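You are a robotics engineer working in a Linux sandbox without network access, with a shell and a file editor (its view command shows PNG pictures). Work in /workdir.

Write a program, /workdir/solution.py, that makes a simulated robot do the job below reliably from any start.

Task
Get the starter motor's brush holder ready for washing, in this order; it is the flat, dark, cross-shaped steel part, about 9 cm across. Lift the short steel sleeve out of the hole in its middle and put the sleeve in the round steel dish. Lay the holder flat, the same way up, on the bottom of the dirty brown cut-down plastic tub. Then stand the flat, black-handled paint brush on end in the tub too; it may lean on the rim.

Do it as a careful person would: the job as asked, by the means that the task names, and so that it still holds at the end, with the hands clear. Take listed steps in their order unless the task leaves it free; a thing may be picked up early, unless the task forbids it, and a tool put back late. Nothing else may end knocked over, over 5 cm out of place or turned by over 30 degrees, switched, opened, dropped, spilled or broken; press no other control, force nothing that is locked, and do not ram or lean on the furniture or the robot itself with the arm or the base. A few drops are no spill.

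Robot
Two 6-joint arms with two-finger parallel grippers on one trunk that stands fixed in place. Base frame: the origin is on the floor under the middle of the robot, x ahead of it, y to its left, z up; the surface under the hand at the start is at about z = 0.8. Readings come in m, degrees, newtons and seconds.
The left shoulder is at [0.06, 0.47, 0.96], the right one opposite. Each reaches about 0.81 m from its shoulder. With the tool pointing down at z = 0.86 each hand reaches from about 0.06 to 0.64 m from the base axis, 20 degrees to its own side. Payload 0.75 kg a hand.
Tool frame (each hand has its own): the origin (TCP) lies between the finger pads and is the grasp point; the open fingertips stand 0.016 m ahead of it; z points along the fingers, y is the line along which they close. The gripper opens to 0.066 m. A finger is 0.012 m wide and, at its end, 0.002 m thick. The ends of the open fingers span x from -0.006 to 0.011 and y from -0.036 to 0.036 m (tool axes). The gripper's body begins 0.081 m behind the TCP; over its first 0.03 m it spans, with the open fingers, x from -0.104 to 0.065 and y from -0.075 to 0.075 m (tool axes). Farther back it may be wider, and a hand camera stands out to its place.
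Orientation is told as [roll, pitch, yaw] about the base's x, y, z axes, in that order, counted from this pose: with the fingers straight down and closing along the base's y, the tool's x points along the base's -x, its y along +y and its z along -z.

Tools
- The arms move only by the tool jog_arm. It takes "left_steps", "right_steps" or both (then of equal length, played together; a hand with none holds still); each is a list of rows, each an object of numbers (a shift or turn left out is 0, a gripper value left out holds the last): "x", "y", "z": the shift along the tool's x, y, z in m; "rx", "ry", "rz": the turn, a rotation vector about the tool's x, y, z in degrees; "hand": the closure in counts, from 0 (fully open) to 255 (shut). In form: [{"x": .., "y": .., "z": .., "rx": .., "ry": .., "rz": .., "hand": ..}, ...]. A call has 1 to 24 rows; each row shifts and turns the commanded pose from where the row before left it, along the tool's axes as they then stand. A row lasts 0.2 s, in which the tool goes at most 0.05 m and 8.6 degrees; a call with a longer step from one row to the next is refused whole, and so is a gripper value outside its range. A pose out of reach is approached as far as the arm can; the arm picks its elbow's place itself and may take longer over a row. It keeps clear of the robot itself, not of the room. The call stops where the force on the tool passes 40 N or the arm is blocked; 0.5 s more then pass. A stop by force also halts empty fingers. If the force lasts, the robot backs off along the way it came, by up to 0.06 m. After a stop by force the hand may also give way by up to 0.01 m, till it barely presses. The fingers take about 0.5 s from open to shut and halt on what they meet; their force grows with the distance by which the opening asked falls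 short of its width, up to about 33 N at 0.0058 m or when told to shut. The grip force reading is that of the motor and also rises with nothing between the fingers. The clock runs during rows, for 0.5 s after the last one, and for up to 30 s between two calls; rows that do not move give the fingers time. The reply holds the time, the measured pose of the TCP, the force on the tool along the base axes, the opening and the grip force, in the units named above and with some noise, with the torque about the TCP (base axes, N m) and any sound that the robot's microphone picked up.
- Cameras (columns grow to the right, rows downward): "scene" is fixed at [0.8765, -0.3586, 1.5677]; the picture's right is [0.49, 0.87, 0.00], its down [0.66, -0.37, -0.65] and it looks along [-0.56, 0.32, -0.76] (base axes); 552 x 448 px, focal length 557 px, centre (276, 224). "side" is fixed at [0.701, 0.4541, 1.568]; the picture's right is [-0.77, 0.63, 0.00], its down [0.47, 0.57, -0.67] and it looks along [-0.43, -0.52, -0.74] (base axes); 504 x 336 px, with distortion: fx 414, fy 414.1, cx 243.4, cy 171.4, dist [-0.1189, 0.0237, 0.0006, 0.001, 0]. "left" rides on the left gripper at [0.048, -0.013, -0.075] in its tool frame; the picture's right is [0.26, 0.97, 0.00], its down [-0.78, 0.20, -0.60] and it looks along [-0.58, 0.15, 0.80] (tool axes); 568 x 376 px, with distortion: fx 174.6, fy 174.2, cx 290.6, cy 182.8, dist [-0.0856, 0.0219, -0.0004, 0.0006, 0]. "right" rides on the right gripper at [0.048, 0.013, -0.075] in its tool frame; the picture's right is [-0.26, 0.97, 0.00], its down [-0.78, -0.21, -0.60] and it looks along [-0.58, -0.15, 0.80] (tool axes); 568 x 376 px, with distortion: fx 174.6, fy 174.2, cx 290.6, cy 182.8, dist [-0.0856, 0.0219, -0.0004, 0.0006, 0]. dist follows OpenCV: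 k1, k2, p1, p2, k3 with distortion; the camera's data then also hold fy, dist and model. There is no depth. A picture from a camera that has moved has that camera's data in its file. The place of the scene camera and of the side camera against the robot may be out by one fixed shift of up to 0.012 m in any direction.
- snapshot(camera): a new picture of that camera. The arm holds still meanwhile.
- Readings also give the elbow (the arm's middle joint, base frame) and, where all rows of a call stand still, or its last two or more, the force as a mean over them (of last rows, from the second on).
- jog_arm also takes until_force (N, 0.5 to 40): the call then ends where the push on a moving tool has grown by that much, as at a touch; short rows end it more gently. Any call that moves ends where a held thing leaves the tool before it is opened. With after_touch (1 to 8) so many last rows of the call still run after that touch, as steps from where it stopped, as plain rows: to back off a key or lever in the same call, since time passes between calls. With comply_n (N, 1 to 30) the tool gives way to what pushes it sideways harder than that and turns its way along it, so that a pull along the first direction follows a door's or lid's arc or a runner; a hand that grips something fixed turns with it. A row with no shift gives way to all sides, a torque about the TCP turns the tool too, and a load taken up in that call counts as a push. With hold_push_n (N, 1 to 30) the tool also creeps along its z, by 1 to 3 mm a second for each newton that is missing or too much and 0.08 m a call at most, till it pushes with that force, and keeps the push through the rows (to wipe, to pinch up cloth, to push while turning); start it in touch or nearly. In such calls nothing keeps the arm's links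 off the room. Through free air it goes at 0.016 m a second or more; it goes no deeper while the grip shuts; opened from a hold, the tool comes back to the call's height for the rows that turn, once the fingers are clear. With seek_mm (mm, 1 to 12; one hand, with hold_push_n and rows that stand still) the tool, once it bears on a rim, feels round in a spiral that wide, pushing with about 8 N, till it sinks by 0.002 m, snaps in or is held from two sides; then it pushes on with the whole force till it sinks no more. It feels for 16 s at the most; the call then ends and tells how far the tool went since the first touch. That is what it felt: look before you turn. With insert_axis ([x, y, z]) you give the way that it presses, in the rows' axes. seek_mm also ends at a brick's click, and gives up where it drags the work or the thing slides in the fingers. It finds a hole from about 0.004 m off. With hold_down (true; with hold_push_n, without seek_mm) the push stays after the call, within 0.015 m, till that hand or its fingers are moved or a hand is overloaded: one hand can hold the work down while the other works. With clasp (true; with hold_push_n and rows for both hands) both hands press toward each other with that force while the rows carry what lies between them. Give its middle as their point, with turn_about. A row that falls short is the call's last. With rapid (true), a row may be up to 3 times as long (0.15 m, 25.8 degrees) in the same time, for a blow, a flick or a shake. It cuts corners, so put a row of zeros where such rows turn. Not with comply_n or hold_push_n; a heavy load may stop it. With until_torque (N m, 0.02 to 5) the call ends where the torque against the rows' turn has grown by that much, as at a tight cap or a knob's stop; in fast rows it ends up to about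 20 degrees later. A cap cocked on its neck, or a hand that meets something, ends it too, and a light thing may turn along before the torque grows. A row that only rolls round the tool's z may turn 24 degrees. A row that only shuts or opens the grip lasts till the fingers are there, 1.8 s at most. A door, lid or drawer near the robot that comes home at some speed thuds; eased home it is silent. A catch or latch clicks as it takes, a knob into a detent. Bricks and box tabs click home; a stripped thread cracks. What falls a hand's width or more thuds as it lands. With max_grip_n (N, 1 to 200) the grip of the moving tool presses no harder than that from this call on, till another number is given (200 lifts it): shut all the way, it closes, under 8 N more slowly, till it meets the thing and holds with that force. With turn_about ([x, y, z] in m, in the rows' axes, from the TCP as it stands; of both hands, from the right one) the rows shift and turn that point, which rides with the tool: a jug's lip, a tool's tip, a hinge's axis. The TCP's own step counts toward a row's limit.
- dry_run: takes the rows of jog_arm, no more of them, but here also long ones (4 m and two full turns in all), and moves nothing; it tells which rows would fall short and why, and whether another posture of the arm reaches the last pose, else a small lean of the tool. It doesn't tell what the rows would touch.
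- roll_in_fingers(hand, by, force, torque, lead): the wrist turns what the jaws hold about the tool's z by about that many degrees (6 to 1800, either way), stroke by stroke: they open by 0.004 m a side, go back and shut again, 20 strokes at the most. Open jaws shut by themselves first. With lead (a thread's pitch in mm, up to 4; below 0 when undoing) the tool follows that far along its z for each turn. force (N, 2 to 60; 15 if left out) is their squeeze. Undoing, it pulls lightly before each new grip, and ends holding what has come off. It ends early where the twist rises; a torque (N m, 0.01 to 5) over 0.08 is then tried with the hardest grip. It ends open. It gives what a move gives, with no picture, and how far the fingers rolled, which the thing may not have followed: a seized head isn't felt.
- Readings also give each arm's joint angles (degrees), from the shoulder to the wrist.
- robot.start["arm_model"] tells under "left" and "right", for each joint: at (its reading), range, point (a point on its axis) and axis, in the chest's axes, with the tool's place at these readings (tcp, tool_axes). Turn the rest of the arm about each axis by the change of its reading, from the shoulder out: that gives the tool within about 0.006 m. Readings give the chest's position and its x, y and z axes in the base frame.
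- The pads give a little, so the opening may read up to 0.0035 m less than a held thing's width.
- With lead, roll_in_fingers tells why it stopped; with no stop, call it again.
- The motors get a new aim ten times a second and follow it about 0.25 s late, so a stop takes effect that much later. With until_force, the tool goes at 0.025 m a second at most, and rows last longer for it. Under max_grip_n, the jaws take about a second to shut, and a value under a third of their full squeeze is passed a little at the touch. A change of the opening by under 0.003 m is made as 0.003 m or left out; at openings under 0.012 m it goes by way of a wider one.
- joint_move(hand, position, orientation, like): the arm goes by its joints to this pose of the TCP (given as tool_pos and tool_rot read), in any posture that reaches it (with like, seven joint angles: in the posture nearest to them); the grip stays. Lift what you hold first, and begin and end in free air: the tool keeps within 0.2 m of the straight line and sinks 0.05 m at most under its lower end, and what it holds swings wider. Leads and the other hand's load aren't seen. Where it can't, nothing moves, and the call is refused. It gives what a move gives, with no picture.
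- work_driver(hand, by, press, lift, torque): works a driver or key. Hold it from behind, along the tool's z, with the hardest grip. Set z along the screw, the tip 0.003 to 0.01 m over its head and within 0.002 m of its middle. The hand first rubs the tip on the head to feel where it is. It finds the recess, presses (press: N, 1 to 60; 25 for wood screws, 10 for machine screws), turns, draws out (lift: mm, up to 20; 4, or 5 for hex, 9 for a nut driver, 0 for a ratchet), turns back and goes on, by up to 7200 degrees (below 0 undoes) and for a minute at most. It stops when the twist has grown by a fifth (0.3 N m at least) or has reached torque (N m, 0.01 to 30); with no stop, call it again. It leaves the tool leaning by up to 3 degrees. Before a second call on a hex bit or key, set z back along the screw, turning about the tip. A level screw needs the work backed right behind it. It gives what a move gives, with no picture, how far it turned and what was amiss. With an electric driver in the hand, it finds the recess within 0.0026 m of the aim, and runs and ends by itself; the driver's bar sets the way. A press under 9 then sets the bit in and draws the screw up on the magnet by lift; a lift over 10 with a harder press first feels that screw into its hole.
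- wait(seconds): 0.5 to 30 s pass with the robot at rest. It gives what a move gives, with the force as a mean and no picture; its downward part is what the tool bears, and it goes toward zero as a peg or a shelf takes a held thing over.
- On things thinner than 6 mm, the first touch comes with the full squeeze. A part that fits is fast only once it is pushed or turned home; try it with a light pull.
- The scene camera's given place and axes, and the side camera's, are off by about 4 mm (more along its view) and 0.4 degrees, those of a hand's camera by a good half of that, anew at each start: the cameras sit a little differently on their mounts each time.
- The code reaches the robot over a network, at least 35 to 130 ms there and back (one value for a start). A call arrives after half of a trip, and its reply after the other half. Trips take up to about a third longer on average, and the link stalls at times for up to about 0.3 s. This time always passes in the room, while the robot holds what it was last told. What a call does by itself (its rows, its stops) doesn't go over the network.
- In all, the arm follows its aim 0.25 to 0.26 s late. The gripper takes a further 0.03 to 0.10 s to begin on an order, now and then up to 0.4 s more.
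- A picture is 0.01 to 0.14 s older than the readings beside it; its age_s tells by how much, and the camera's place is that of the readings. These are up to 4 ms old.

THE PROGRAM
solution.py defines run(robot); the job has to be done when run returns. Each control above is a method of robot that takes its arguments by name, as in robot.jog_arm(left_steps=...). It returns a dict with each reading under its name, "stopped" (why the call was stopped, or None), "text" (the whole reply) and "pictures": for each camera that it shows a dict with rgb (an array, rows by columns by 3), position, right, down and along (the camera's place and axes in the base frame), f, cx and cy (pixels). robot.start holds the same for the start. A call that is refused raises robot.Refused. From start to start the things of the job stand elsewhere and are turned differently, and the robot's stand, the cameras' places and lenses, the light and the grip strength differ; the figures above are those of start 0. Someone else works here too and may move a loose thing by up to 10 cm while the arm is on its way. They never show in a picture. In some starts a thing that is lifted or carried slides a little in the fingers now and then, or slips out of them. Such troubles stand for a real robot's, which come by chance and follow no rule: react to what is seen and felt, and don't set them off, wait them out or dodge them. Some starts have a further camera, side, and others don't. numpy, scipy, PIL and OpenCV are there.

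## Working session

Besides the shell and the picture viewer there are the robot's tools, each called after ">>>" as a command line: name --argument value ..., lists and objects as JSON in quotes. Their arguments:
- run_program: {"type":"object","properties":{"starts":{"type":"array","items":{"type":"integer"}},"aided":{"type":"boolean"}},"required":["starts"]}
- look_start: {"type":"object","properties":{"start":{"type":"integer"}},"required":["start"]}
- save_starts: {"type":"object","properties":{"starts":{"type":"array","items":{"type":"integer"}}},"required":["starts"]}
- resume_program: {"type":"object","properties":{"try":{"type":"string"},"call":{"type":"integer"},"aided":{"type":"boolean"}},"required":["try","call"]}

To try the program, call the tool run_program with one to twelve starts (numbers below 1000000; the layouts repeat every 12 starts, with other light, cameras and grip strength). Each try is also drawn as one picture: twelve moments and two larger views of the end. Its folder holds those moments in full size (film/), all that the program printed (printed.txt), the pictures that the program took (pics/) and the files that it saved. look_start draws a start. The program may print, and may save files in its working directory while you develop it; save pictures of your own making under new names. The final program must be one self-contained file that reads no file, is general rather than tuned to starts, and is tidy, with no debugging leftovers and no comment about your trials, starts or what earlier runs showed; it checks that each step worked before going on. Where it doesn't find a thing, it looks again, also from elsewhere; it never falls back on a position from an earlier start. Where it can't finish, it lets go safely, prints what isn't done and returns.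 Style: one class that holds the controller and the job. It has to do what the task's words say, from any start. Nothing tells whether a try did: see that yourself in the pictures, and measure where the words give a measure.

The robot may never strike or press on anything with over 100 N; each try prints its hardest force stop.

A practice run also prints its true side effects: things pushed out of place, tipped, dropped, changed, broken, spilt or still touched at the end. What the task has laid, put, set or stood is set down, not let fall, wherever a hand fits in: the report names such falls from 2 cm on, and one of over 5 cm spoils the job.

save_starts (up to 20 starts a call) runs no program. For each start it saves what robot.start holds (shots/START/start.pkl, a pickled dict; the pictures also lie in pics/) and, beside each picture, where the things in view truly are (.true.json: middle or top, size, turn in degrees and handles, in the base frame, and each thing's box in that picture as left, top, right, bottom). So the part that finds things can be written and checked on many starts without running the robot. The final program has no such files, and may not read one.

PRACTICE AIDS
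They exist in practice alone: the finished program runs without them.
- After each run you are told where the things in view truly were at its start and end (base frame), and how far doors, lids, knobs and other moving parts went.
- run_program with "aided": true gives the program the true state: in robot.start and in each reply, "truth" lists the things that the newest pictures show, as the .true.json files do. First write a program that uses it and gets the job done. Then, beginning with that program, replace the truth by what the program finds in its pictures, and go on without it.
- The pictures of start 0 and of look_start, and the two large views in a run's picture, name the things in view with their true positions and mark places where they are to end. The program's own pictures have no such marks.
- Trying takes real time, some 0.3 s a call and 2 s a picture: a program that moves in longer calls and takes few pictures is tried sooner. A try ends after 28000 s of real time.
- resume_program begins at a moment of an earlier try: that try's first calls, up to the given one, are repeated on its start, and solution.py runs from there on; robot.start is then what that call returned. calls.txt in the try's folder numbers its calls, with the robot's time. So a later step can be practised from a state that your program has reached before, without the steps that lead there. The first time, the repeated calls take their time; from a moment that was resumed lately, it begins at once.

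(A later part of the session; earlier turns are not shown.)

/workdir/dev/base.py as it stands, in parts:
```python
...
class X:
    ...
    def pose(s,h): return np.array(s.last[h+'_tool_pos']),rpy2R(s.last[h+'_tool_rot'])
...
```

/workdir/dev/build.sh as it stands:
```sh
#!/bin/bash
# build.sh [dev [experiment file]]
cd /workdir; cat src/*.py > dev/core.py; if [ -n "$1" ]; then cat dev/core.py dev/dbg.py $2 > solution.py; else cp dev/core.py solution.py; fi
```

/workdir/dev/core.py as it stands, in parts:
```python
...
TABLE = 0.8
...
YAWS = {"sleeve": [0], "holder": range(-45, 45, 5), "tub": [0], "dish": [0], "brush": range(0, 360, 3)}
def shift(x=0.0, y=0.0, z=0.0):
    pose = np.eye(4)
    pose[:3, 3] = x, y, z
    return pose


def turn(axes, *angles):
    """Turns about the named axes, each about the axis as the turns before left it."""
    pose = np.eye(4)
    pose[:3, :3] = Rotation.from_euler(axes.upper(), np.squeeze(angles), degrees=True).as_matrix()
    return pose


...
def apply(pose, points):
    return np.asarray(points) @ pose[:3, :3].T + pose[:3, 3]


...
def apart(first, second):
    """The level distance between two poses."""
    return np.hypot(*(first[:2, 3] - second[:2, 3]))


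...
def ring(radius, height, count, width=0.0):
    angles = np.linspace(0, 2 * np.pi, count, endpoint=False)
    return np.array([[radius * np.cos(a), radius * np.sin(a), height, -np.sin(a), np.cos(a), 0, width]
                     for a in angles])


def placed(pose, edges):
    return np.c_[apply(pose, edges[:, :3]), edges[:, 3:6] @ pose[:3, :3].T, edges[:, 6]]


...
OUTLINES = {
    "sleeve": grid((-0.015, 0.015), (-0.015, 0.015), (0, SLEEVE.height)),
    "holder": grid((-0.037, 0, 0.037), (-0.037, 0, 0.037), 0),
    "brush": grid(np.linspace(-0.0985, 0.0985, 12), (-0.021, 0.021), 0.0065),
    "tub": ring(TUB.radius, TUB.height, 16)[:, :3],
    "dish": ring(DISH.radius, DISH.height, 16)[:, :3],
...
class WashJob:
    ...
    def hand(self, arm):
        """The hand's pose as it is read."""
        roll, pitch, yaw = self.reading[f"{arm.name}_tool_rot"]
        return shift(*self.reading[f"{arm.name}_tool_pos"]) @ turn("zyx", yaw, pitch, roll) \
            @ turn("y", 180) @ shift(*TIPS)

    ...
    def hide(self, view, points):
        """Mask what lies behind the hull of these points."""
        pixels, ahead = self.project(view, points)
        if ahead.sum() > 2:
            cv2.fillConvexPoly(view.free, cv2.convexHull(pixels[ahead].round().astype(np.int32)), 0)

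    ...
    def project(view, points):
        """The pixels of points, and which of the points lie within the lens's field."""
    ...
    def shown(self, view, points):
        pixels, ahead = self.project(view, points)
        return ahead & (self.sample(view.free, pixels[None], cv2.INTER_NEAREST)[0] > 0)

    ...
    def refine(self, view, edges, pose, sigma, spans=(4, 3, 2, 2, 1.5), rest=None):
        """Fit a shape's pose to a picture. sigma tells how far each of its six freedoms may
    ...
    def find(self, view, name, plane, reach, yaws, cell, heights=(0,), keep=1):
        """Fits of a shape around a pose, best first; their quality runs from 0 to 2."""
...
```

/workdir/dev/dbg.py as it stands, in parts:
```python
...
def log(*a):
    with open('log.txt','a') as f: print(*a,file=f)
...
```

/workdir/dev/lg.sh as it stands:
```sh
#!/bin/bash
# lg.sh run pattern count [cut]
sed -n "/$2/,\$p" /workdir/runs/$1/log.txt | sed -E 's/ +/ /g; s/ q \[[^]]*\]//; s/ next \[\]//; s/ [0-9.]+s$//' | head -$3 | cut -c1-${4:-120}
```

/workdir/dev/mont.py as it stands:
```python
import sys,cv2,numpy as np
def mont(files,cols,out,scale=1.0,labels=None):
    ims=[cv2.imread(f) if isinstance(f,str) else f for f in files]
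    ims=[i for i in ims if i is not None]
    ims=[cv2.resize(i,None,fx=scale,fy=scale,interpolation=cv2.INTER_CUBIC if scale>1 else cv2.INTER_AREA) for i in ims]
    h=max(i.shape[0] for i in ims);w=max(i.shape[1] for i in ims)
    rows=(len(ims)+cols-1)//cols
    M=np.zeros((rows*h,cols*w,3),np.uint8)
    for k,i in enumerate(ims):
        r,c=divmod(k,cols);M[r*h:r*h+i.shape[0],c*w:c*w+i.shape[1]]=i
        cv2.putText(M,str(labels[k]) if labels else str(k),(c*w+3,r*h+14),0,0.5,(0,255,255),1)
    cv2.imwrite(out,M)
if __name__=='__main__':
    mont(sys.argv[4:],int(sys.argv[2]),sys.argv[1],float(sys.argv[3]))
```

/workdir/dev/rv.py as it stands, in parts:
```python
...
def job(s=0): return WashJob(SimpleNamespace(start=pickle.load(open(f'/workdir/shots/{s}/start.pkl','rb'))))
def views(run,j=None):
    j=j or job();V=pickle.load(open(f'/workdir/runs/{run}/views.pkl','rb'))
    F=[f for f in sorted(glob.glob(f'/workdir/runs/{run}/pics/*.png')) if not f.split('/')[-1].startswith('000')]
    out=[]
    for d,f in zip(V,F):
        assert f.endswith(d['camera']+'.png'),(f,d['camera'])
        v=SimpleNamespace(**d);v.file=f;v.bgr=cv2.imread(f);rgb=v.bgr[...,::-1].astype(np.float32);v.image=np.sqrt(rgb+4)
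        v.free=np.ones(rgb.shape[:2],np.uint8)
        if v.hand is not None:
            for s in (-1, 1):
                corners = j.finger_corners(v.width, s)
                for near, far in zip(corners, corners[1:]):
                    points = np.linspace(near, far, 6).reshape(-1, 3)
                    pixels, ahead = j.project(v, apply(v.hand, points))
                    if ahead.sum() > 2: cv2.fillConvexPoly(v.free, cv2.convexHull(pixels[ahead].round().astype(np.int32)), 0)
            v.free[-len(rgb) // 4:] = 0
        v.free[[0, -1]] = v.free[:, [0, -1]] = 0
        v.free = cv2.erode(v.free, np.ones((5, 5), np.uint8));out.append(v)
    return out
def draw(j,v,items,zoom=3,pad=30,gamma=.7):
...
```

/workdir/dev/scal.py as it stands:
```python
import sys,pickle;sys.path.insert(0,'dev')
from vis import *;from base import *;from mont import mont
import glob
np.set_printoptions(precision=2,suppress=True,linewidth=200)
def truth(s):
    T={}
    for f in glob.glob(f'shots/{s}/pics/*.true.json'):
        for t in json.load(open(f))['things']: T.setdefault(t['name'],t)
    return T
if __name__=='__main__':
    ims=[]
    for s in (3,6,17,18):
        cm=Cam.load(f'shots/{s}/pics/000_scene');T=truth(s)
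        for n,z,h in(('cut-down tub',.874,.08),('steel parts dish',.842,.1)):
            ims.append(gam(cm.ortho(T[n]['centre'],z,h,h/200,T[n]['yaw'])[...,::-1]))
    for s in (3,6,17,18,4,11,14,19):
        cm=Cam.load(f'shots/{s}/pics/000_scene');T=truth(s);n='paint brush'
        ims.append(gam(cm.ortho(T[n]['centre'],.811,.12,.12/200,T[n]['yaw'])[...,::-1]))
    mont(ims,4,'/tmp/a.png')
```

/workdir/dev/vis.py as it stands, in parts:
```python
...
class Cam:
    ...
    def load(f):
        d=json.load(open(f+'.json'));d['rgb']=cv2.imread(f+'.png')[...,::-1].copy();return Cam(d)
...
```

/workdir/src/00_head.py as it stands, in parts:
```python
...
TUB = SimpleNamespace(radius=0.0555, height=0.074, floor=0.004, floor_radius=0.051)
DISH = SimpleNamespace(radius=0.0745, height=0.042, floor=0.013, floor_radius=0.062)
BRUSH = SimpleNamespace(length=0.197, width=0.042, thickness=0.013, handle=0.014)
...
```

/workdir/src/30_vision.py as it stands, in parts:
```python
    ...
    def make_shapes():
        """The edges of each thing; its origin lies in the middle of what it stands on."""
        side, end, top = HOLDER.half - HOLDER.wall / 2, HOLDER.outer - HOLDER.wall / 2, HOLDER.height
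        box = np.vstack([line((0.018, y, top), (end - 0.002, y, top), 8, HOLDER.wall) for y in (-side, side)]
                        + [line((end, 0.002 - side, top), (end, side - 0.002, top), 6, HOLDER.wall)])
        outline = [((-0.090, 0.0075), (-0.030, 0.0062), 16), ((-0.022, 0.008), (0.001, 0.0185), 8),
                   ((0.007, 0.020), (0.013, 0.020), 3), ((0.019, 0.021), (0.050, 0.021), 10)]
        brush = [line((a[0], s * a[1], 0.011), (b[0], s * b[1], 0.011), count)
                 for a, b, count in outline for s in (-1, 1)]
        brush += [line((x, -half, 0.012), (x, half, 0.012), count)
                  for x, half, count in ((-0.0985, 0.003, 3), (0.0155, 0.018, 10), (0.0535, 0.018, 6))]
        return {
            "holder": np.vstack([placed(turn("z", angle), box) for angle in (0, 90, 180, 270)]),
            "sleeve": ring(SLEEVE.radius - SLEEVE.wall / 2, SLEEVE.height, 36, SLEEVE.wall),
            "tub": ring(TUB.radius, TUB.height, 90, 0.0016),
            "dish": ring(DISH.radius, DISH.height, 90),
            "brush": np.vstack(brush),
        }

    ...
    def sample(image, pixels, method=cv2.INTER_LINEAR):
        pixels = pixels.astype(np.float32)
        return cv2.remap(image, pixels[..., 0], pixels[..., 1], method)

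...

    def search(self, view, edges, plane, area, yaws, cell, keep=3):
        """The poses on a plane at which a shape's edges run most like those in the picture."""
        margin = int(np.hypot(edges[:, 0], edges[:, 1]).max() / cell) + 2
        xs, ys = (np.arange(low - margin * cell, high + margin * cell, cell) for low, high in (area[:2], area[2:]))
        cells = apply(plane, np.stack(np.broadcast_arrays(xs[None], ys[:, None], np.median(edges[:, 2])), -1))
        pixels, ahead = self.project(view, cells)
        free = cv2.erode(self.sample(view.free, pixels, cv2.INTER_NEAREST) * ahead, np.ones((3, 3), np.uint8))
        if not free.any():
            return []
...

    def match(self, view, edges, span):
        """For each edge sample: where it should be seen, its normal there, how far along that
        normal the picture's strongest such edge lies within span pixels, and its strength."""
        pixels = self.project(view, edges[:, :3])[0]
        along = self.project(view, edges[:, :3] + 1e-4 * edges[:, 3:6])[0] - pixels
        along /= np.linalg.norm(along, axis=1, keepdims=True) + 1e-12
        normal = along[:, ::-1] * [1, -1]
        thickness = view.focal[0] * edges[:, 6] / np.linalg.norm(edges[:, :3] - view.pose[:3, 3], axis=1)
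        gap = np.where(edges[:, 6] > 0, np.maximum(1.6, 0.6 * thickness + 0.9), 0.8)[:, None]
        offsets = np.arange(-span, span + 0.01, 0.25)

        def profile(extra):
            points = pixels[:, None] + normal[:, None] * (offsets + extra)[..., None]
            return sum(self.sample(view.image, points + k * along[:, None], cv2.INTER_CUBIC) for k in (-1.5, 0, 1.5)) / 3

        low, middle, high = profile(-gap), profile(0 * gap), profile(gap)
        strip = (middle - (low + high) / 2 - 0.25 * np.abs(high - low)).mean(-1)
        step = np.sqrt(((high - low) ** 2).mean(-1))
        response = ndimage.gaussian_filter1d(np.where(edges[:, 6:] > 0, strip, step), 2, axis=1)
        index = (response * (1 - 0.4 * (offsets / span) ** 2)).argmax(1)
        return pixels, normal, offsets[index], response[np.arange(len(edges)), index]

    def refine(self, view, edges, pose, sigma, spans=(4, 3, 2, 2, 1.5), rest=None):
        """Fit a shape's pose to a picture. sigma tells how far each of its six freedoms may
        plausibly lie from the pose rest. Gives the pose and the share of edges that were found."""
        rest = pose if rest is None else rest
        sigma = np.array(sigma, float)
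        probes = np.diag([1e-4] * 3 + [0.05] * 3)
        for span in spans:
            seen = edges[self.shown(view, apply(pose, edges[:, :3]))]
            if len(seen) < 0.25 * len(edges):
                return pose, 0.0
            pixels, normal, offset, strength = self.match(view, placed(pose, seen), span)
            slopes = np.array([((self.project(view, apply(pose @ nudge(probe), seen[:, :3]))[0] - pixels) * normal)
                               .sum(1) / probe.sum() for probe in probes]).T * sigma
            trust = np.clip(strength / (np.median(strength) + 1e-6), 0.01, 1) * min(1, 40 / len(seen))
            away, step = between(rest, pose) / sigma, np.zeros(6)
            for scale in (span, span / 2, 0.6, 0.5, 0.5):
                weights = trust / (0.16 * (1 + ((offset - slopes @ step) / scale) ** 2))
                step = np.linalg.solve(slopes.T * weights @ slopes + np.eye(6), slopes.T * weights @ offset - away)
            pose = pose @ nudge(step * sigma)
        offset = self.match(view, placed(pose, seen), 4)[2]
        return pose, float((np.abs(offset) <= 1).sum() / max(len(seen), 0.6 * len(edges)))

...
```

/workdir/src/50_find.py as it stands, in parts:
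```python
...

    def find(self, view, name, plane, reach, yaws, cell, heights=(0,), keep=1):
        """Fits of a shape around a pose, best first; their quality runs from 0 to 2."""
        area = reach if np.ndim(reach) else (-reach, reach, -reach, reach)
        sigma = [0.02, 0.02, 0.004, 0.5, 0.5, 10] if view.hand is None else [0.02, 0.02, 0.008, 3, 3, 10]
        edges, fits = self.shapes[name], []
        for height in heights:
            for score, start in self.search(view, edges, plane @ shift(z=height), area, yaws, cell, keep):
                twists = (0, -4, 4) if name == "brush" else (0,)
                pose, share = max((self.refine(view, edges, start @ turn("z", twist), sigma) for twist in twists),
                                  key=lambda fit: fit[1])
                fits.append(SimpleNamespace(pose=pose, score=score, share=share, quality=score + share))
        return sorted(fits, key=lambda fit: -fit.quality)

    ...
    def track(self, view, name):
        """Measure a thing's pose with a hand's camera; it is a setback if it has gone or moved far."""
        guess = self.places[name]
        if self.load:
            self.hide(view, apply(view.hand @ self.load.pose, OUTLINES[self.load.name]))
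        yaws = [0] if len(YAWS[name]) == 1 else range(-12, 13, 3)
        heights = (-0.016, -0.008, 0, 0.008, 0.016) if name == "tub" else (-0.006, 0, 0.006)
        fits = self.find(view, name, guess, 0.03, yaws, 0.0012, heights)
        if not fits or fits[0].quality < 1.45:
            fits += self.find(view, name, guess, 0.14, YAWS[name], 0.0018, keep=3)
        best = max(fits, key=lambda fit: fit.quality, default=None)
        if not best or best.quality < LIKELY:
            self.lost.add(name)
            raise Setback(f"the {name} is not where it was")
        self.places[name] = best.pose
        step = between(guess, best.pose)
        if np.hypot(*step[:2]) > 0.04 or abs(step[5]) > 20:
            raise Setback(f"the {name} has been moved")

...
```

View /tmp/m.png

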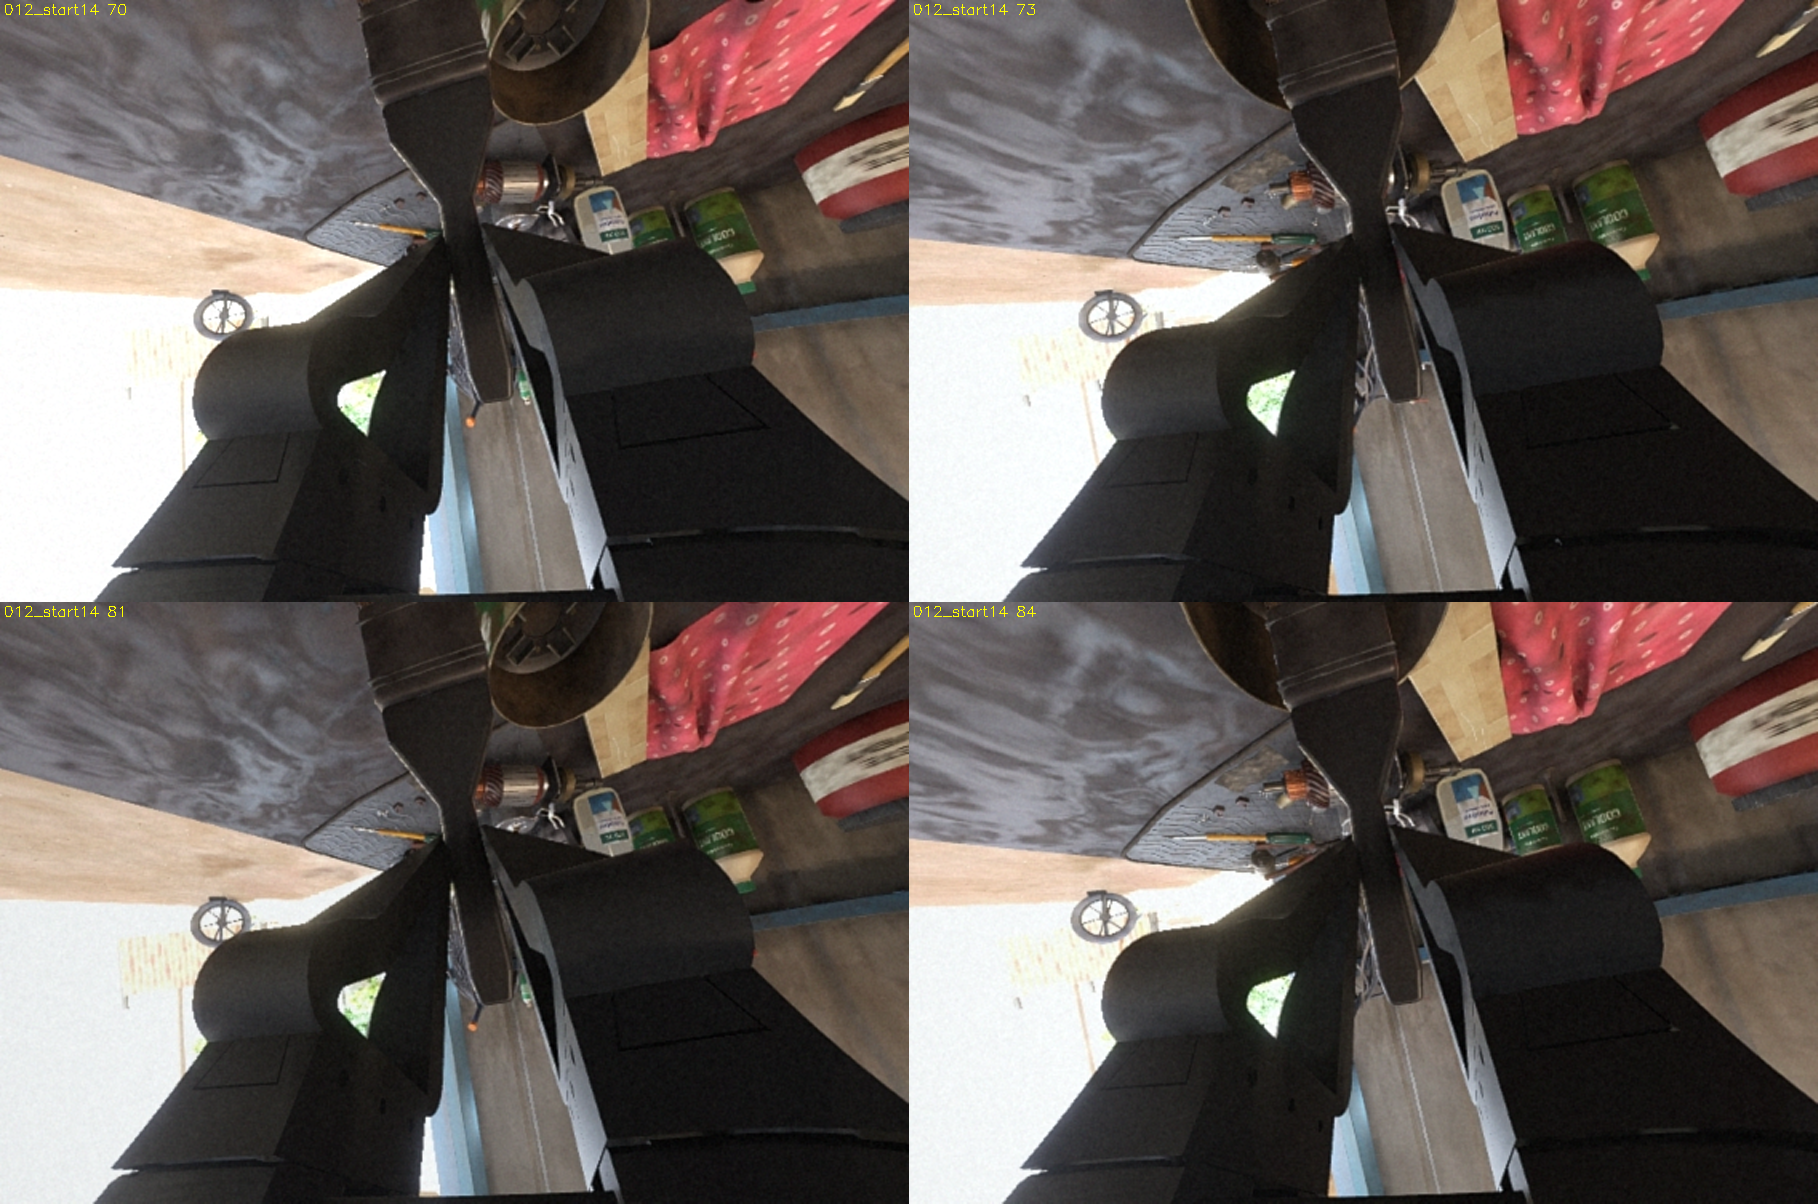

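```bash
cd /workdir && dev/lg.sh 012_start20 "PLAN sleeve" 60 130 | grep -vE "swing|straight"; python - <<'E'
import json
for t in json.load(open('/workdir/shots/0/pics/000_scene.true.json')) if False else []: print(t)
import glob
f=glob.glob('/workdir/shots/0/**/*scene.true.json',recursive=True)[0]
d=json.load(open(f))
for t in (d if isinstance(d,list) else d.get('things',d)):
    if any(k in t['name'] for k in ('sleeve','dish','tub','brush')): print(t)
E
```

```text
PLAN sleeve left side 270 tilt 28 flip 0 pick 0.13 place 0.01
 3 look left
 find holder r0.03 0.85/1.00 [463.1 2. 800.3] yaw -93.7 slope 1.7
 5 look left
 find holder r0.03 0.82/1.00 [461.2 1.6 800.3] yaw -93.8 slope 1.7
 7 look left
 find holder r0.03 0.81/0.99 [460.9 1.4 800.3] yaw -93.7 slope 1.8
 10 grip 0.000 l t28 at [460. -1. 811.] err [-0.1 -0.4 0.7] [-0. -0.1 -0.1] F [0.8, -0.6, 0.5] w 0.0295 
 TRUE sleeve [0.458, 0.002, 0.832] yaw -90.0 tilt 1 z [0.823, 0.841]
 TRUE sleeve [0.457, 0.003, 0.861] yaw -90.0 tilt 1 z [0.852, 0.871]
 TRUE sleeve [0.522, 0.195, 0.873] yaw -77.0 tilt 2 z [0.864, 0.883]
 14 look left
 find dish r0.03 0.43/0.69 [530.1 210. 800.3] yaw 0.0 slope 3.6
 find dish r0.14 0.41/0.67 [529.9 210. 800.3] yaw 0.0 slope 3.9 next [0.63, 0.63]
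 TRUE sleeve [0.529, 0.207, 0.835] yaw -76.0 tilt 5 z [0.824, 0.845]
 16 look left
 find dish r0.03 0.46/0.72 [540.6 206.5 791.1] yaw -0.1 slope 1.6 next [1.06, 0.83]
 find dish r0.14 0.47/0.59 [525.5 212.2 800.2] yaw -0.1 slope 4.5 next [0.91, 0.67]
 TRUE sleeve [0.541, 0.202, 0.823] yaw -75.0 tilt 0 z [0.814, 0.832]
 19 grip 0.046 l t43 at [542. 200. 824.] err [-0.2 -0.9 0.9] [ 0.3 -0.3 0.2] F [-1.2, -0.4, -1.3] w 0.0456 
 21 look left
 find dish r0.03 0.45/0.78 [528.4 209.3 792.1] yaw -0.0 slope 1.8 next [1.08]
 find dish r0.14 0.45/0.78 [528.4 209.2 792.1] yaw -0.0 slope 1.7
 find sleeve r0.062 0.91/0.83 [536.9 215.4 830.9] yaw 0.0 slope 4.8 next [0.56]
 IN sleeve None
 23 look left
 find dish r0.03 0.70/0.95 [524.6 208.3 786.9] yaw -0.1 slope 1.2
 find sleeve r0.062 0.69/0.69 [535.6 205.2 828.6] yaw -0.1 slope 1.9 next [0.8]
 IN sleeve None
 25 look left
 find dish r0.03 0.63/0.75 [521.4 211.1 800.2] yaw -0.0 slope 3.1 next [1.02]
 find dish r0.14 0.57/0.68 [525.1 214.6 799.8] yaw -0.3 slope 8.3 next [1.16, 0.79]
 find sleeve r0.062 0.70/0.64 [545.1 213.2 845.2] yaw -0.1 slope 1.5 next [0.8, 0.74]
 IN sleeve None
SETBACK the sleeve was not seen in its place
ATTEMPT sleeve
 27 look left
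 find dish r0.03 0.65/0.87 [523.4 211. 802.3] yaw -0.0 slope 1.4
 find sleeve r0.062 0.69/0.78 [540.9 210.9 839.5] yaw -0.1 slope 5.7 next [0.79, 0.78]
 IN sleeve None
 29 look left
 find dish r0.03 0.71/0.80 [522. 211.8 801.4] yaw -0.0 slope 0.5
 find sleeve r0.062 0.65/0.61 [528.5 210.5 838.5] yaw 0.1 slope 6.7 next [0.77, 0.61]
 IN sleeve None
{'name': 'keeper sleeve', 'centre': [0.41, -0.05, 0.809], 'size': [0.03, 0.03, 0.018], 'yaw': -90.0, 'tilt': 0, 'foot_top_z': [0.8, 0.818], 'box': [291, 249, 310, 269]}
{'name': 'dish', 'top': [0.421, 0.183, 0.814], 'size': [0.094, 0.094], 'yaw': -64.0}
{'name': 'brush holder', 'centre': [0.41, -0.05, 0.806], 'size': [0.074, 0.074, 0.013], 'yaw': -90.0, 'tilt': 0, 'foot_top_z': [0.8, 0.813], 'box': [279, 241, 321, 279]}
{'name': 'wash tub', 'top': [0.55, -0.03, 0.804], 'size': [0.079, 0.079], 'yaw': -90.0}
{'name': 'paint brush', 'centre': [0.438, -0.294, 0.806], 'size': [0.197, 0.042, 0.013], 'yaw': -6.0, 'tilt': 0, 'foot_top_z': [0.8, 0.813], 'box': [153, 285, 211, 395]}
{'name': 'cut-down tub', 'centre': [0.55, -0.03, 0.837], 'size': [0.114, 0.111, 0.074], 'yaw': -90.0, 'tilt': 0, 'foot_top_z': [0.8, 0.874], 'box': [321, 262, 401, 349]}
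{'name': 'steel parts dish', 'centre': [0.421, 0.183, 0.821], 'size': [0.15, 0.146, 0.042], 'yaw': -64.0, 'tilt': 0, 'foot_top_z': [0.8, 0.842], 'box': [374, 171, 459, 239]}
```

```bash
cd /workdir && cat > /tmp/a.py <<'E'
import sys;sys.path.insert(0,'/workdir/dev')
from rv import *
j=job();ims=[];L=[]
for run,calls in (('012_start20',(14,16,21,23,25,27)),('012_start16',(14,16,21,23)),('012_start14',(14,16))):
    for v in views(run,j):
        if v.call in calls:
            p=v.places['dish'];u,a=j.project(v,apply(p,j.shapes['dish'][:,:3]));c=u[a].mean(0).astype(int)
            x0=int(np.clip(c[0]-130,0,568-260));y0=int(np.clip(c[1]-110,0,376-220))
            ims.append(v.bgr[y0:y0+220,x0:x0+260]);L.append(f'{run} {v.call}')
mont(ims,4,'/tmp/m.png',2,L)
E
python /tmp/a.py
```

```text
(no output)
```

View /tmp/m.png

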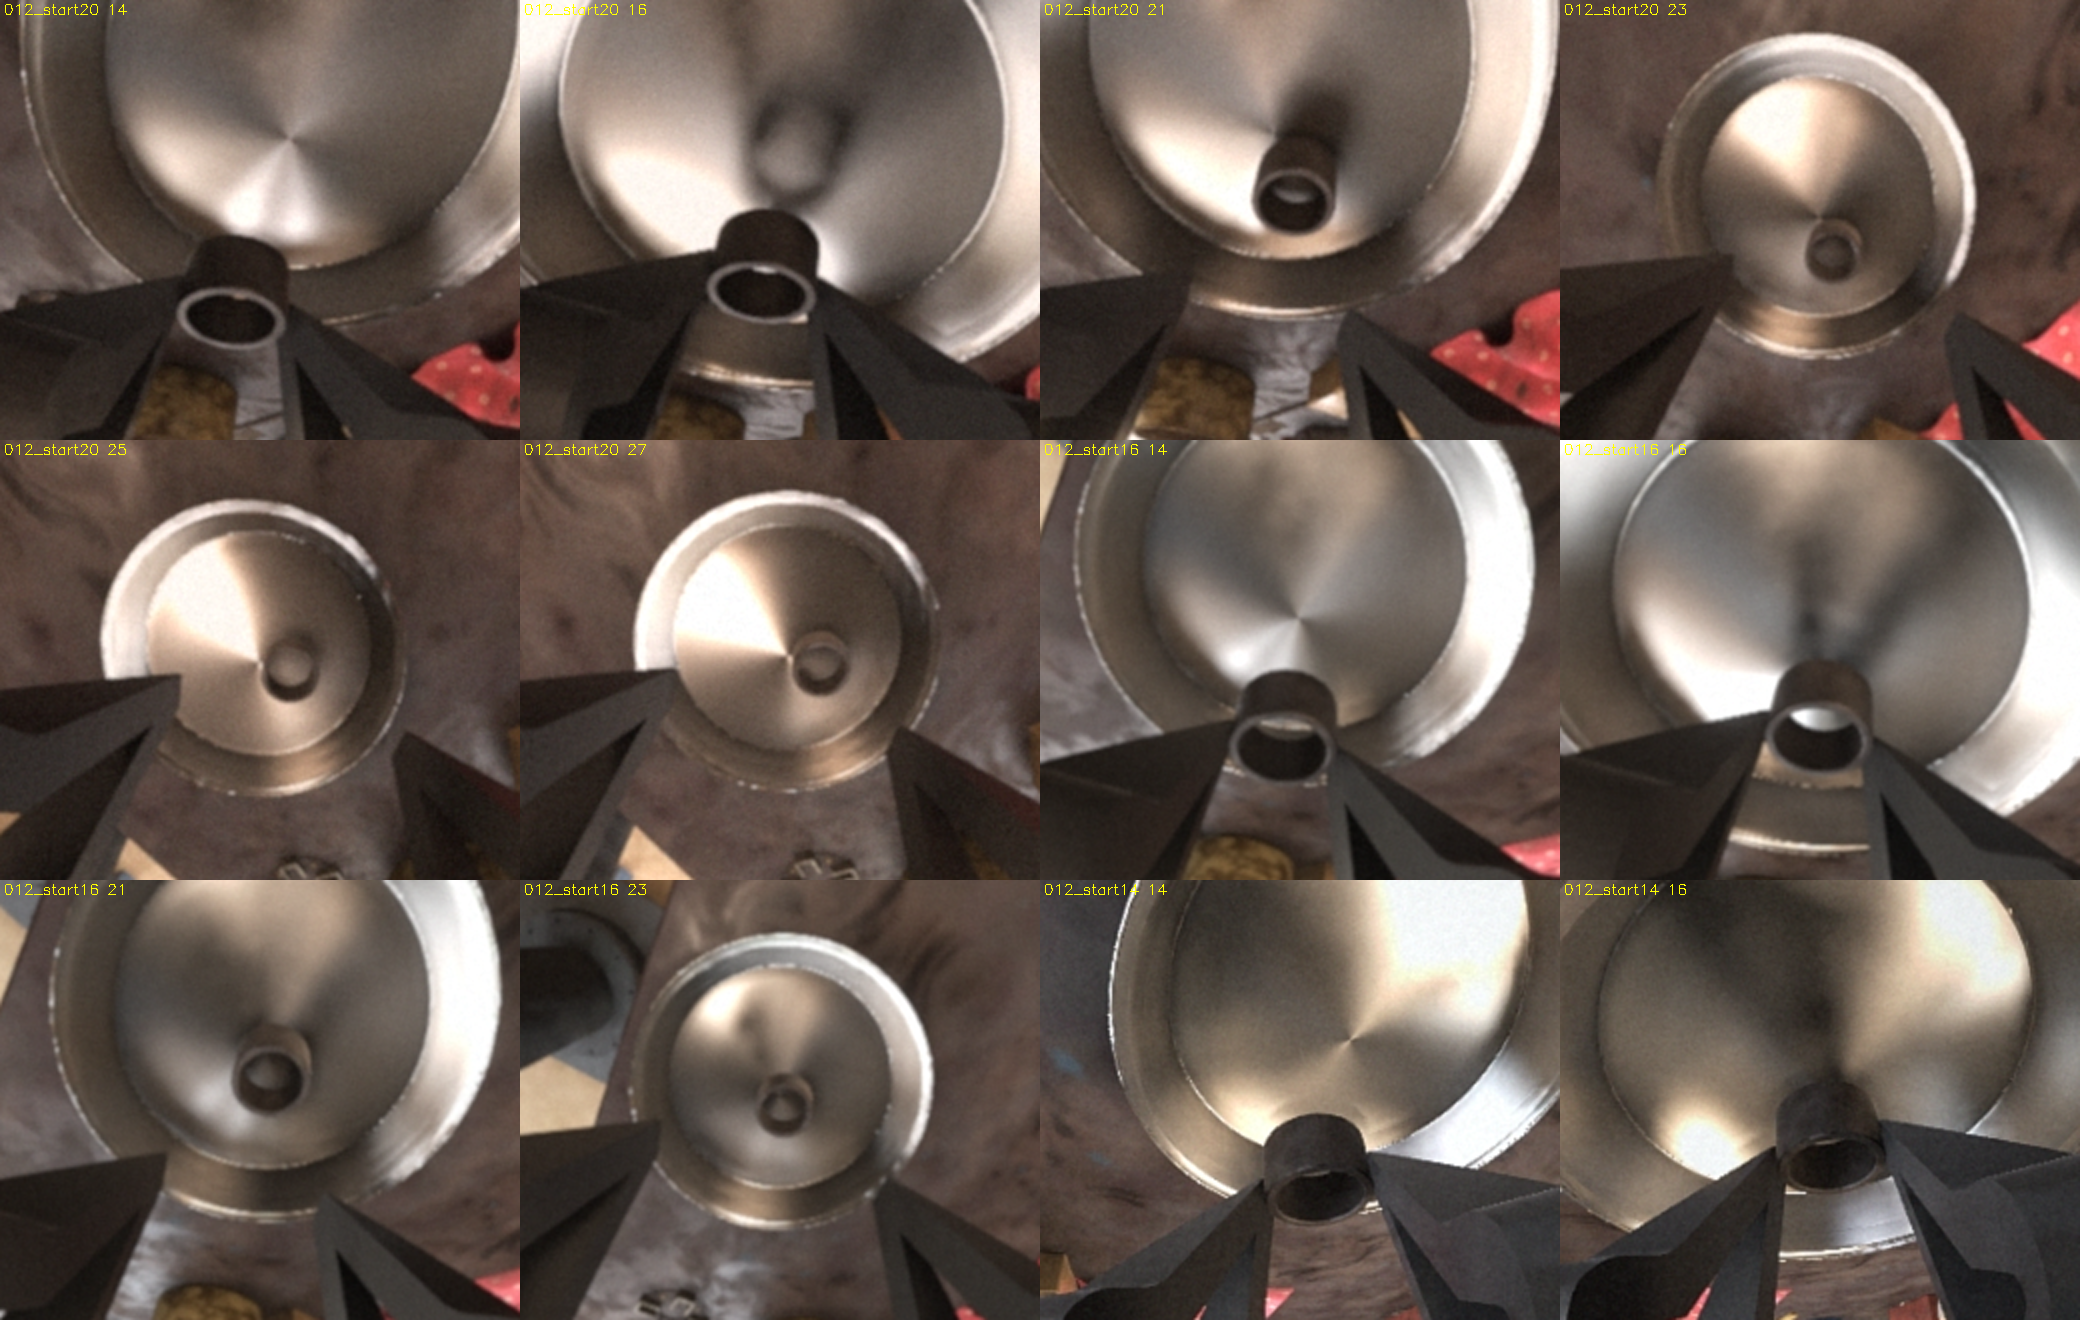

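```bash
cd /workdir && cat > /tmp/a.py <<'E'
import sys;sys.path.insert(0,'/workdir/dev')
from rv import *
from scipy.optimize import least_squares
j=job();V=[]
for run in ('012_start20','012_start16','012_start14','012_start18'):
    for v in views(run,j):
        if v.hand is None or 'dish' not in v.truth: continue
        t=v.truth['dish']['centre'];p=shift(t[0],t[1],TABLE)
        if j.shown(v,apply(p,j.shapes['dish'][:,:3])).mean()>.45 and np.linalg.norm(v.pose[:3,3]-p[:3,3])<.3:
            if v.load: j.hide(v,apply(v.hand@v.load[2],OUTLINES[v.load[0]]))
            v.p=p;v.run=run;V.append(v)
print(len(V))
def fit(v,e):
    j.shapes['dish']=e
    F=j.find(v,'dish',v.p,.025,[0],.0012,(-.006,0,.006));return F[0]
for R,rf,zf in [(.0745,None,0),(.0745,.058,.014),(.0745,.060,.014),(.0745,.062,.014),(.0745,.064,.014),(.0735,.060,.014),(.0735,.062,.014)]:
    e=ring(R,.042,60)
    if rf: e=np.vstack([e,ring(rf,zf,60)])
    F=[fit(v,e) for v in V[::2]]
    d=np.array([f.pose[:3,3]-v.p[:3,3] for f,v in zip(F,V[::2])])*1e3
    print(R,rf,zf,'score %.2f share %.2f min %.2f'%(np.mean([f.score for f in F]),np.mean([f.share for f in F]),min(f.quality for f in F)),d.mean(0),d.std(0))
E
python /tmp/a.py
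```

```text
59
0.0745 None 0 score 0.71 share 0.85 min 1.00 [1.7 2.4 0.4] [4.8 5.1 3. ]
0.0745 0.058 0.014 score 0.49 share 0.53 min 0.72 [-0.3  3.   3.6] [5.3 6.6 5.8]
0.0745 0.06 0.014 score 0.48 share 0.57 min 0.60 [0.5 2.2 3. ] [4.6 6.3 4.8]
0.0745 0.062 0.014 score 0.46 share 0.72 min 0.62 [3.4 0.9 2.9] [7.6 6.4 4.6]
0.0745 0.064 0.014 score 0.45 share 0.61 min 0.59 [4.3 1.9 2.2] [6.6 6.8 4.7]
0.0735 0.06 0.014 score 0.47 share 0.65 min 0.68 [0.5 1.5 5.2] [6.1 6.8 4.4]
0.0735 0.062 0.014 score 0.45 share 0.69 min 0.68 [2.1 0.8 3.5] [6.6 6.8 5. ]
```

```bash
cd /workdir && cat > /tmp/a.py <<'E'
import sys;sys.path.insert(0,'/workdir/dev')
from rv import *
from scipy.optimize import least_squares
j=job();V=[]
for run in ('012_start20','012_start16','012_start14','012_start18'):
    for v in views(run,j):
        if v.hand is None or 'dish' not in v.truth: continue
        t=v.truth['dish']['centre'];p=shift(t[0],t[1],TABLE)
        if j.shown(v,apply(p,j.shapes['dish'][:,:3])).mean()>.6 and np.linalg.norm(v.pose[:3,3]-p[:3,3])<.3:
            if v.load: j.hide(v,apply(v.hand@v.load[2],OUTLINES[v.load[0]]))
            v.p=p;v.run=run;V.append(v)
print(len(V))
G=[]
for v in V:
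    f=j.find(v,'dish',v.p,.025,[0],.0012,(-.006,0,.006))[0]
    if f.quality>1.45: v.f=f.pose;G.append(v)
print(len(G))
sig=[.01,.01,.006,3,3,1]
for zf in (.008,.011,.014,.017):
  out=[]
  for rf in (.059,.060,.061,.062,.063,.064):
    e=np.vstack([ring(.0745,.042,60),ring(rf,zf,60)])
    out.append(np.mean([j.refine(v,e,v.f,sig)[1] for v in G]))
  print(zf,np.round(np.array(out)*100))
E
python /tmp/a.py
```

```text
46
42
0.008 [53. 55. 60. 68. 79. 83.]
0.011 [55. 56. 66. 79. 85. 81.]
0.014 [58. 61. 77. 85. 84. 71.]
0.017 [63. 72. 81. 81. 71. 60.]
```

```bash
cd /workdir && python - <<'E'
import re
p='src/30_vision.py';s=open(p).read()
old=s[s.index("    def search(self"):s.index("    def match(self")]
new='''    def grain(self, view, cells):
        """How the picture's edges run at each of a grid of points: the cosine and the sine of twice
        their direction, which fade where there is no clear edge, and whether the point is seen."""
        pixels, ahead = self.project(view, cells)
        free = cv2.erode(self.sample(view.free, pixels, cv2.INTER_NEAREST) * ahead, np.ones((3, 3), np.uint8))
        if not free[:, 1:].any():
            return np.zeros((3, *free.shape), np.float32)
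        zoom = np.median(np.linalg.norm(np.diff(pixels, axis=1), axis=-1)[free[:, 1:] > 0])
        flat = self.sample(cv2.GaussianBlur(view.image, (0, 0), max(0.5, 0.5 * zoom)), pixels)
        gx, gy = cv2.Scharr(flat, -1, 1, 0), cv2.Scharr(flat, -1, 0, 1)
        xx, yy, xy = (cv2.GaussianBlur(part.sum(-1), (0, 0), 0.9) for part in (gx * gx, gy * gy, gx * gy))
        weight = free / (xx + yy + 3 * np.median((xx + yy)[free > 0]) + 1e-6)
        return np.stack([(yy - xx) * weight, -2 * xy * weight, free]).astype(np.float32)

    def search(self, view, edges, plane, area, yaws, cell, keep=3, cover=0.7):
        """The poses on a plane at which a shape's edges run most like those in the picture.
        The score falls where less of the shape is seen than the share cover."""
        margin = int(np.hypot(edges[:, 0], edges[:, 1]).max() / cell) + 2
        xs, ys = (np.arange(low - margin * cell, high + margin * cell, cell) for low, high in (area[:2], area[2:]))
        grains = {z: self.grain(view, apply(plane, np.stack(np.broadcast_arrays(xs[None], ys[:, None], z), -1)))
                  for z in set(edges[:, 2])}
        rows, columns = len(ys) - 2 * margin, len(xs) - 2 * margin
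        best, best_yaw = np.zeros((rows, columns), np.float32), np.zeros((rows, columns))
        for yaw in yaws:
            total, count = np.zeros((2, rows, columns), np.float32)
            for (x, y, _, dx, dy, _, _), z in zip(placed(turn("z", yaw), edges), edges[:, 2]):
                row, column = margin + int(round(y / cell)), margin + int(round(x / cell))
                part = grains[z][:, row:row + rows, column:column + columns]
                total += part[0] * np.float32(dx * dx - dy * dy) + part[1] * np.float32(2 * dx * dy)
                count += part[2]
            score = total / np.maximum(count, cover * len(edges))
            best_yaw[score > best] = yaw
            best = np.maximum(best, score)
        peaks = np.argwhere((best == ndimage.maximum_filter(best, 9)) & (best > 0))
        peaks = sorted(map(tuple, peaks), key=lambda peak: -best[peak])[:keep]
        return [(float(best[r, c]), plane @ shift(xs[margin + c], ys[margin + r]) @ turn("z", best_yaw[r, c]))
                for r, c in peaks]

'''
s=s.replace(old,new)
s=s.replace("def refine(self, view, edges, pose, sigma, spans=(4, 3, 2, 2, 1.5), rest=None):","def refine(self, view, edges, pose, sigma, rest=None, cover=0.7):")
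s=s.replace("        for span in spans:\n            seen","        for span in (4, 3, 2, 2, 1.5):\n            seen")
s=s.replace("if len(seen) < 0.25 * len(edges):","if len(seen) < 0.35 * cover * len(edges):")
s=s.replace("max(len(seen), 0.6 * len(edges))","max(len(seen), 0.85 * cover * len(edges))")
s=s.replace("(x, -half, 0.012), (x, half, 0.012)","(x, -half, 0.011), (x, half, 0.011)")
open(p,'w').write(s)
p='dev/rv.py';s=open(p).read()
s=s.replace("v.free = cv2.erode(v.free, np.ones((5, 5), np.uint8));out.append(v)","v.free = cv2.erode(v.free, np.ones((5, 5), np.uint8));out.append(v)\n        if v.load and v.hand is not None and v.camera==v.load[1]: j.hide(v,apply(v.hand@v.load[2],OUTLINES[v.load[0]]))")
open(p,'w').write(s)
E
grep -n "spans" src/*.py dev/t_*.py | head; cat dev/t_survey.py
```

```text
import sys,pickle,time;sys.path.insert(0,'/workdir/dev')
from core import *
from scal import truth
NM={'holder':'brush holder','tub':'cut-down tub','dish':'steel parts dish','brush':'paint brush'}
for s in map(int,sys.argv[1:]):
    st=pickle.load(open(f'/workdir/shots/{s}/start.pkl','rb'));j=WashJob(SimpleNamespace(start=st));T=truth(s)
    for h,a in j.arms.items(): j.calibrate(a,[st['pictures'][h]])
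    V={c:j.make_view(c,p) for c,p in st['pictures'].items()};o=[]
    for n in('dish','tub','holder','brush'):
        t=n[0]+':'
        for c in('scene','side','left','right'):
            if c not in V: t+='    -    ';continue
            F=j.find(V[c],n,shift(z=TABLE),BENCH,YAWS[n],.002,keep=4)
            err=lambda f:np.hypot(*(f.pose[:2,3]-T[NM[n]]['centre'][:2]))
            g=max([f.quality for f in F if err(f)<.04],default=0);b=max([f.quality for f in F if err(f)>=.04 and (n in('dish',) or all(np.hypot(*(f.pose[:2,3]-T[NM[k]]['centre'][:2]))>r for k,r in(('dish',.0745),('tub',.0555)) if k!=n))],default=0)
            t+=f' {g*100:3.0f}/{b*100:3.0f} '
        o.append(t)
    print(f'{s:2d}','|'.join(o),flush=True)
```

```bash
cd /workdir && python - <<'E'
p='src/30_vision.py';s=open(p).read()
s=s.replace('''"dish": ring(DISH.radius, DISH.height, 90),''','''"dish": np.vstack([ring(DISH.radius, DISH.height, 70), ring(DISH.floor_radius, DISH.floor, 50)]),''')
open(p,'w').write(s)
p='src/00_head.py';s=open(p).read()
s=s.replace("floor=0.013, floor_radius=0.062)","floor=0.0138, floor_radius=0.0626)")
open(p,'w').write(s)
E
dev/build.sh dev; sed -e "s/for n in('dish','tub','holder','brush')/for n in('dish',)/" dev/t_survey.py > /tmp/ts.py; cp /tmp/ts.py dev/ts1.py; python dev/ts1.py $(seq 0 19)
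```

```text
 0 d: 153/ 94  169/ 96  146/ 99  111/ 85 
 1 d: 161/ 92  151/ 82  150/ 73   76/ 89 
 2 d: 140/106  150/ 85  169/ 63  137/ 72 
 3 d: 171/104  143/ 92  158/ 78   97/ 76 
 4 d: 164/102  136/ 98  152/ 83   84/103 
 5 d: 161/ 96  148/104  160/ 86    0/ 96 
 6 d: 158/105  153/ 87  158/ 62  164/ 72 
 7 d: 154/ 94  120/ 89  134/ 76  137/ 60 
 8 d: 179/105  147/ 89  150/ 78   57/ 94 
 9 d: 165/106  154/ 85  150/ 85    0/ 68 
10 d: 161/ 99  155/ 85  164/ 72    0/ 73 
11 d: 153/119  127/107  162/ 96   65/ 99 
12 d: 152/ 98  168/ 91  150/ 95  135/ 72 
13 d: 165/ 94  155/ 98  150/ 85    0/ 80 
14 d: 143/103  129/ 94  166/ 75  158/ 74 
15 d: 156/107  157/ 73  160/ 90   78/101 
16 d: 156/ 94  130/ 83  146/ 80  118/104 
17 d: 164/ 91  124/ 94  162/ 73    0/ 89 
18 d: 163/ 98  120/ 99  168/ 78  157/ 66 
19 d: 161/106  157/117  137/ 68  131/ 85 
```

```bash
cd /workdir && python - <<'E'
p='src/50_find.py';s=open(p).read()
s=s.replace("def find(self, view, name, plane, reach, yaws, cell, heights=(0,), keep=1):","def find(self, view, name, plane, reach, yaws, cell, heights=(0,), keep=1, cover=0.7):")
s=s.replace("area, yaws, cell, keep):\n                twists","area, yaws, cell, keep, cover):\n                twists")
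s=s.replace('''pose, share = max((self.refine(view, edges, start @ turn("z", twist), sigma) for twist in twists),
                                  key=lambda fit: fit[1])''','''pose, share = max((self.refine(view, edges, start @ turn("z", twist), sigma, cover=cover)
                                   for twist in twists), key=lambda fit: fit[1])''')
s=s.replace('''        fits = self.find(view, name, guess, 0.03, yaws, 0.0012, heights)
''','''        cover = np.clip(0.9 * self.shown(view, apply(guess, self.shapes[name][:, :3])).mean(), 0.3, 0.7)
        fits = self.find(view, name, guess, 0.03, yaws, 0.0012, heights, cover=cover)
''')
open(p,'w').write(s)
E
dev/build.sh dev
cat > dev/t_track.py <<'E'
"""replay the local searches of runs: t_track.py names run..."""
import sys,re;sys.path.insert(0,'/workdir/dev')
from rv import *
j=job();names=sys.argv[1].split(',')
for run in sys.argv[2:]:
    T=open(f'/workdir/runs/{run}/log.txt').read()
    what={int(a):b for a,b in re.findall(r'(\d+) look \w+\n(?: +TRUE.*\n)* +find (\w+) r0.03',T)};o=[]
    for v in views(run,j):
        n=what.get(v.call)
        if n not in names: continue
        g=v.places[n];yaws=[0] if len(YAWS[n])==1 else range(-12,13,3)
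        H=(-0.016,-0.008,0,0.008,0.016) if n=='tub' else (-0.006,0,0.006)
        sh=j.shown(v,apply(g,j.shapes[n][:,:3])).mean();c=np.clip(.9*sh,.3,.7)
        F=j.find(v,n,g,.03,yaws,.0012,H,cover=c);f=F[0]
        nx=max([x.quality for x in F if apart(x.pose,f.pose)>.006],default=0)
        t=v.truth.get(n);e=(f.pose[:3,3]-[*t['centre'][:2],TABLE])*1e3 if t else 0
        o.append(f"{v.call}{n[0]}{'L' if v.load else ''} v{sh:.2f} q{f.quality:.2f}/{nx:.2f} {np.round(e).astype(int)}".replace('0.','.'))
    print(run,' | '.join(o[:14]))
E
python dev/t_track.py dish,tub 012_start14 012_start16 012_start18 012_start20
```

```text
012_start14 14dL v.54 q1.57/1.01 [1 0 1] | 16dL v.53 q1.36/.00 [-1  1  2] | 25dL v.54 q1.67/1.17 [-1  0  1] | 27dL v.53 q1.45/.64 [-2  1  1] | 32d v.70 q1.65/.00 [-1  0  1] | 45tL v.57 q1.81/.00 [-1 -2  2] | 47tL v.53 q1.67/.96 [-2 -4  3] | 56t v.68 q1.85/.00 [-1 -4  2] | 70tL v.53 q1.84/1.08 [ 8 -1 11] | 73tL v.37 q1.84/1.05 [ 0  1 11] | 81tL v.59 q1.83/.92 [ 8 -1 10] | 84tL v.34 q1.81/1.50 [ 0  2 11] | 92tL v.59 q1.83/.96 [ 8 -1 10] | 95tL v.34 q1.86/1.47 [ 0  2 11]
012_start16 14dL v.55 q1.49/.00 [ 0  4 -3] | 16dL v.53 q1.52/.00 [ 0  2 -3] | 21d v.72 q1.49/.00 [ 2  4 -3] | 23d v.93 q1.48/.00 [2 6 0] | 25d v.95 q1.40/1.01 [5 5 3] | 27d v.91 q1.47/.00 [4 5 4] | 29d v.89 q1.69/.00 [7 3 7] | 55d v.89 q1.66/.00 [3 6 3] | 57d v.92 q1.74/.00 [0 6 1] | 83d v.90 q1.65/.00 [3 6 3] | 85d v.91 q1.75/.00 [0 6 1] | 111d v.93 q1.67/.00 [3 6 3] | 113d v.89 q1.73/.00 [0 6 0] | 144d v.92 q1.68/.00 [2 6 2]
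012_start18 14dL v.53 q1.60/.00 [-3  2  0] | 16dL v.50 q1.58/.00 [0 3 0] | 21d v.72 q1.53/.00 [-2  1  1] | 23d v.88 q1.65/.00 [-4  1  1] | 39tL v.57 q1.79/.00 [ 2 -7 -1] | 41tL v.50 q1.63/.00 [ 2 -6  0] | 50t v.68 q1.71/.00 [ 1 -7 -1] | 80tL v.61 q1.71/1.25 [-1  4 -9] | 83tL v.34 q1.64/1.29 [-4  0  3] | 91tL v.61 q1.68/1.25 [-2  4 -8] | 94tL v.34 q1.72/1.35 [-5 -1  4] | 98tL v.61 q1.59/.67 [-175  127   12] | 100tL v.64 q1.67/1.13 [-2  4 -8] | 103tL v.36 q1.74/1.40 [-5 -1  4]
012_start20 14dL v.55 q1.34/.00 [3 1 0] | 16dL v.53 q1.37/.00 [1 1 1] | 21d v.70 q1.28/1.04 [ 5  0 -1] | 23d v.93 q1.46/.00 [-2  1  2] | 25d v.90 q1.21/1.04 [-3  2  2] | 27d v.91 q1.44/.00 [-2  1  2] | 29d v.91 q1.41/.00 [-3  1  1] | 40d v.92 q1.48/.00 [-2 -1  1] | 42d v.91 q1.52/.00 [-3  0  1] | 50d v.93 q1.50/.00 [0 0 3] | 52d v.88 q1.53/.97 [ 0 -2  1] | 67d v.91 q1.52/.00 [-2  0  1] | 69d v.92 q1.57/.00 [-2  0  2] | 79d v.93 q1.45/.00 [0 0 2]
```

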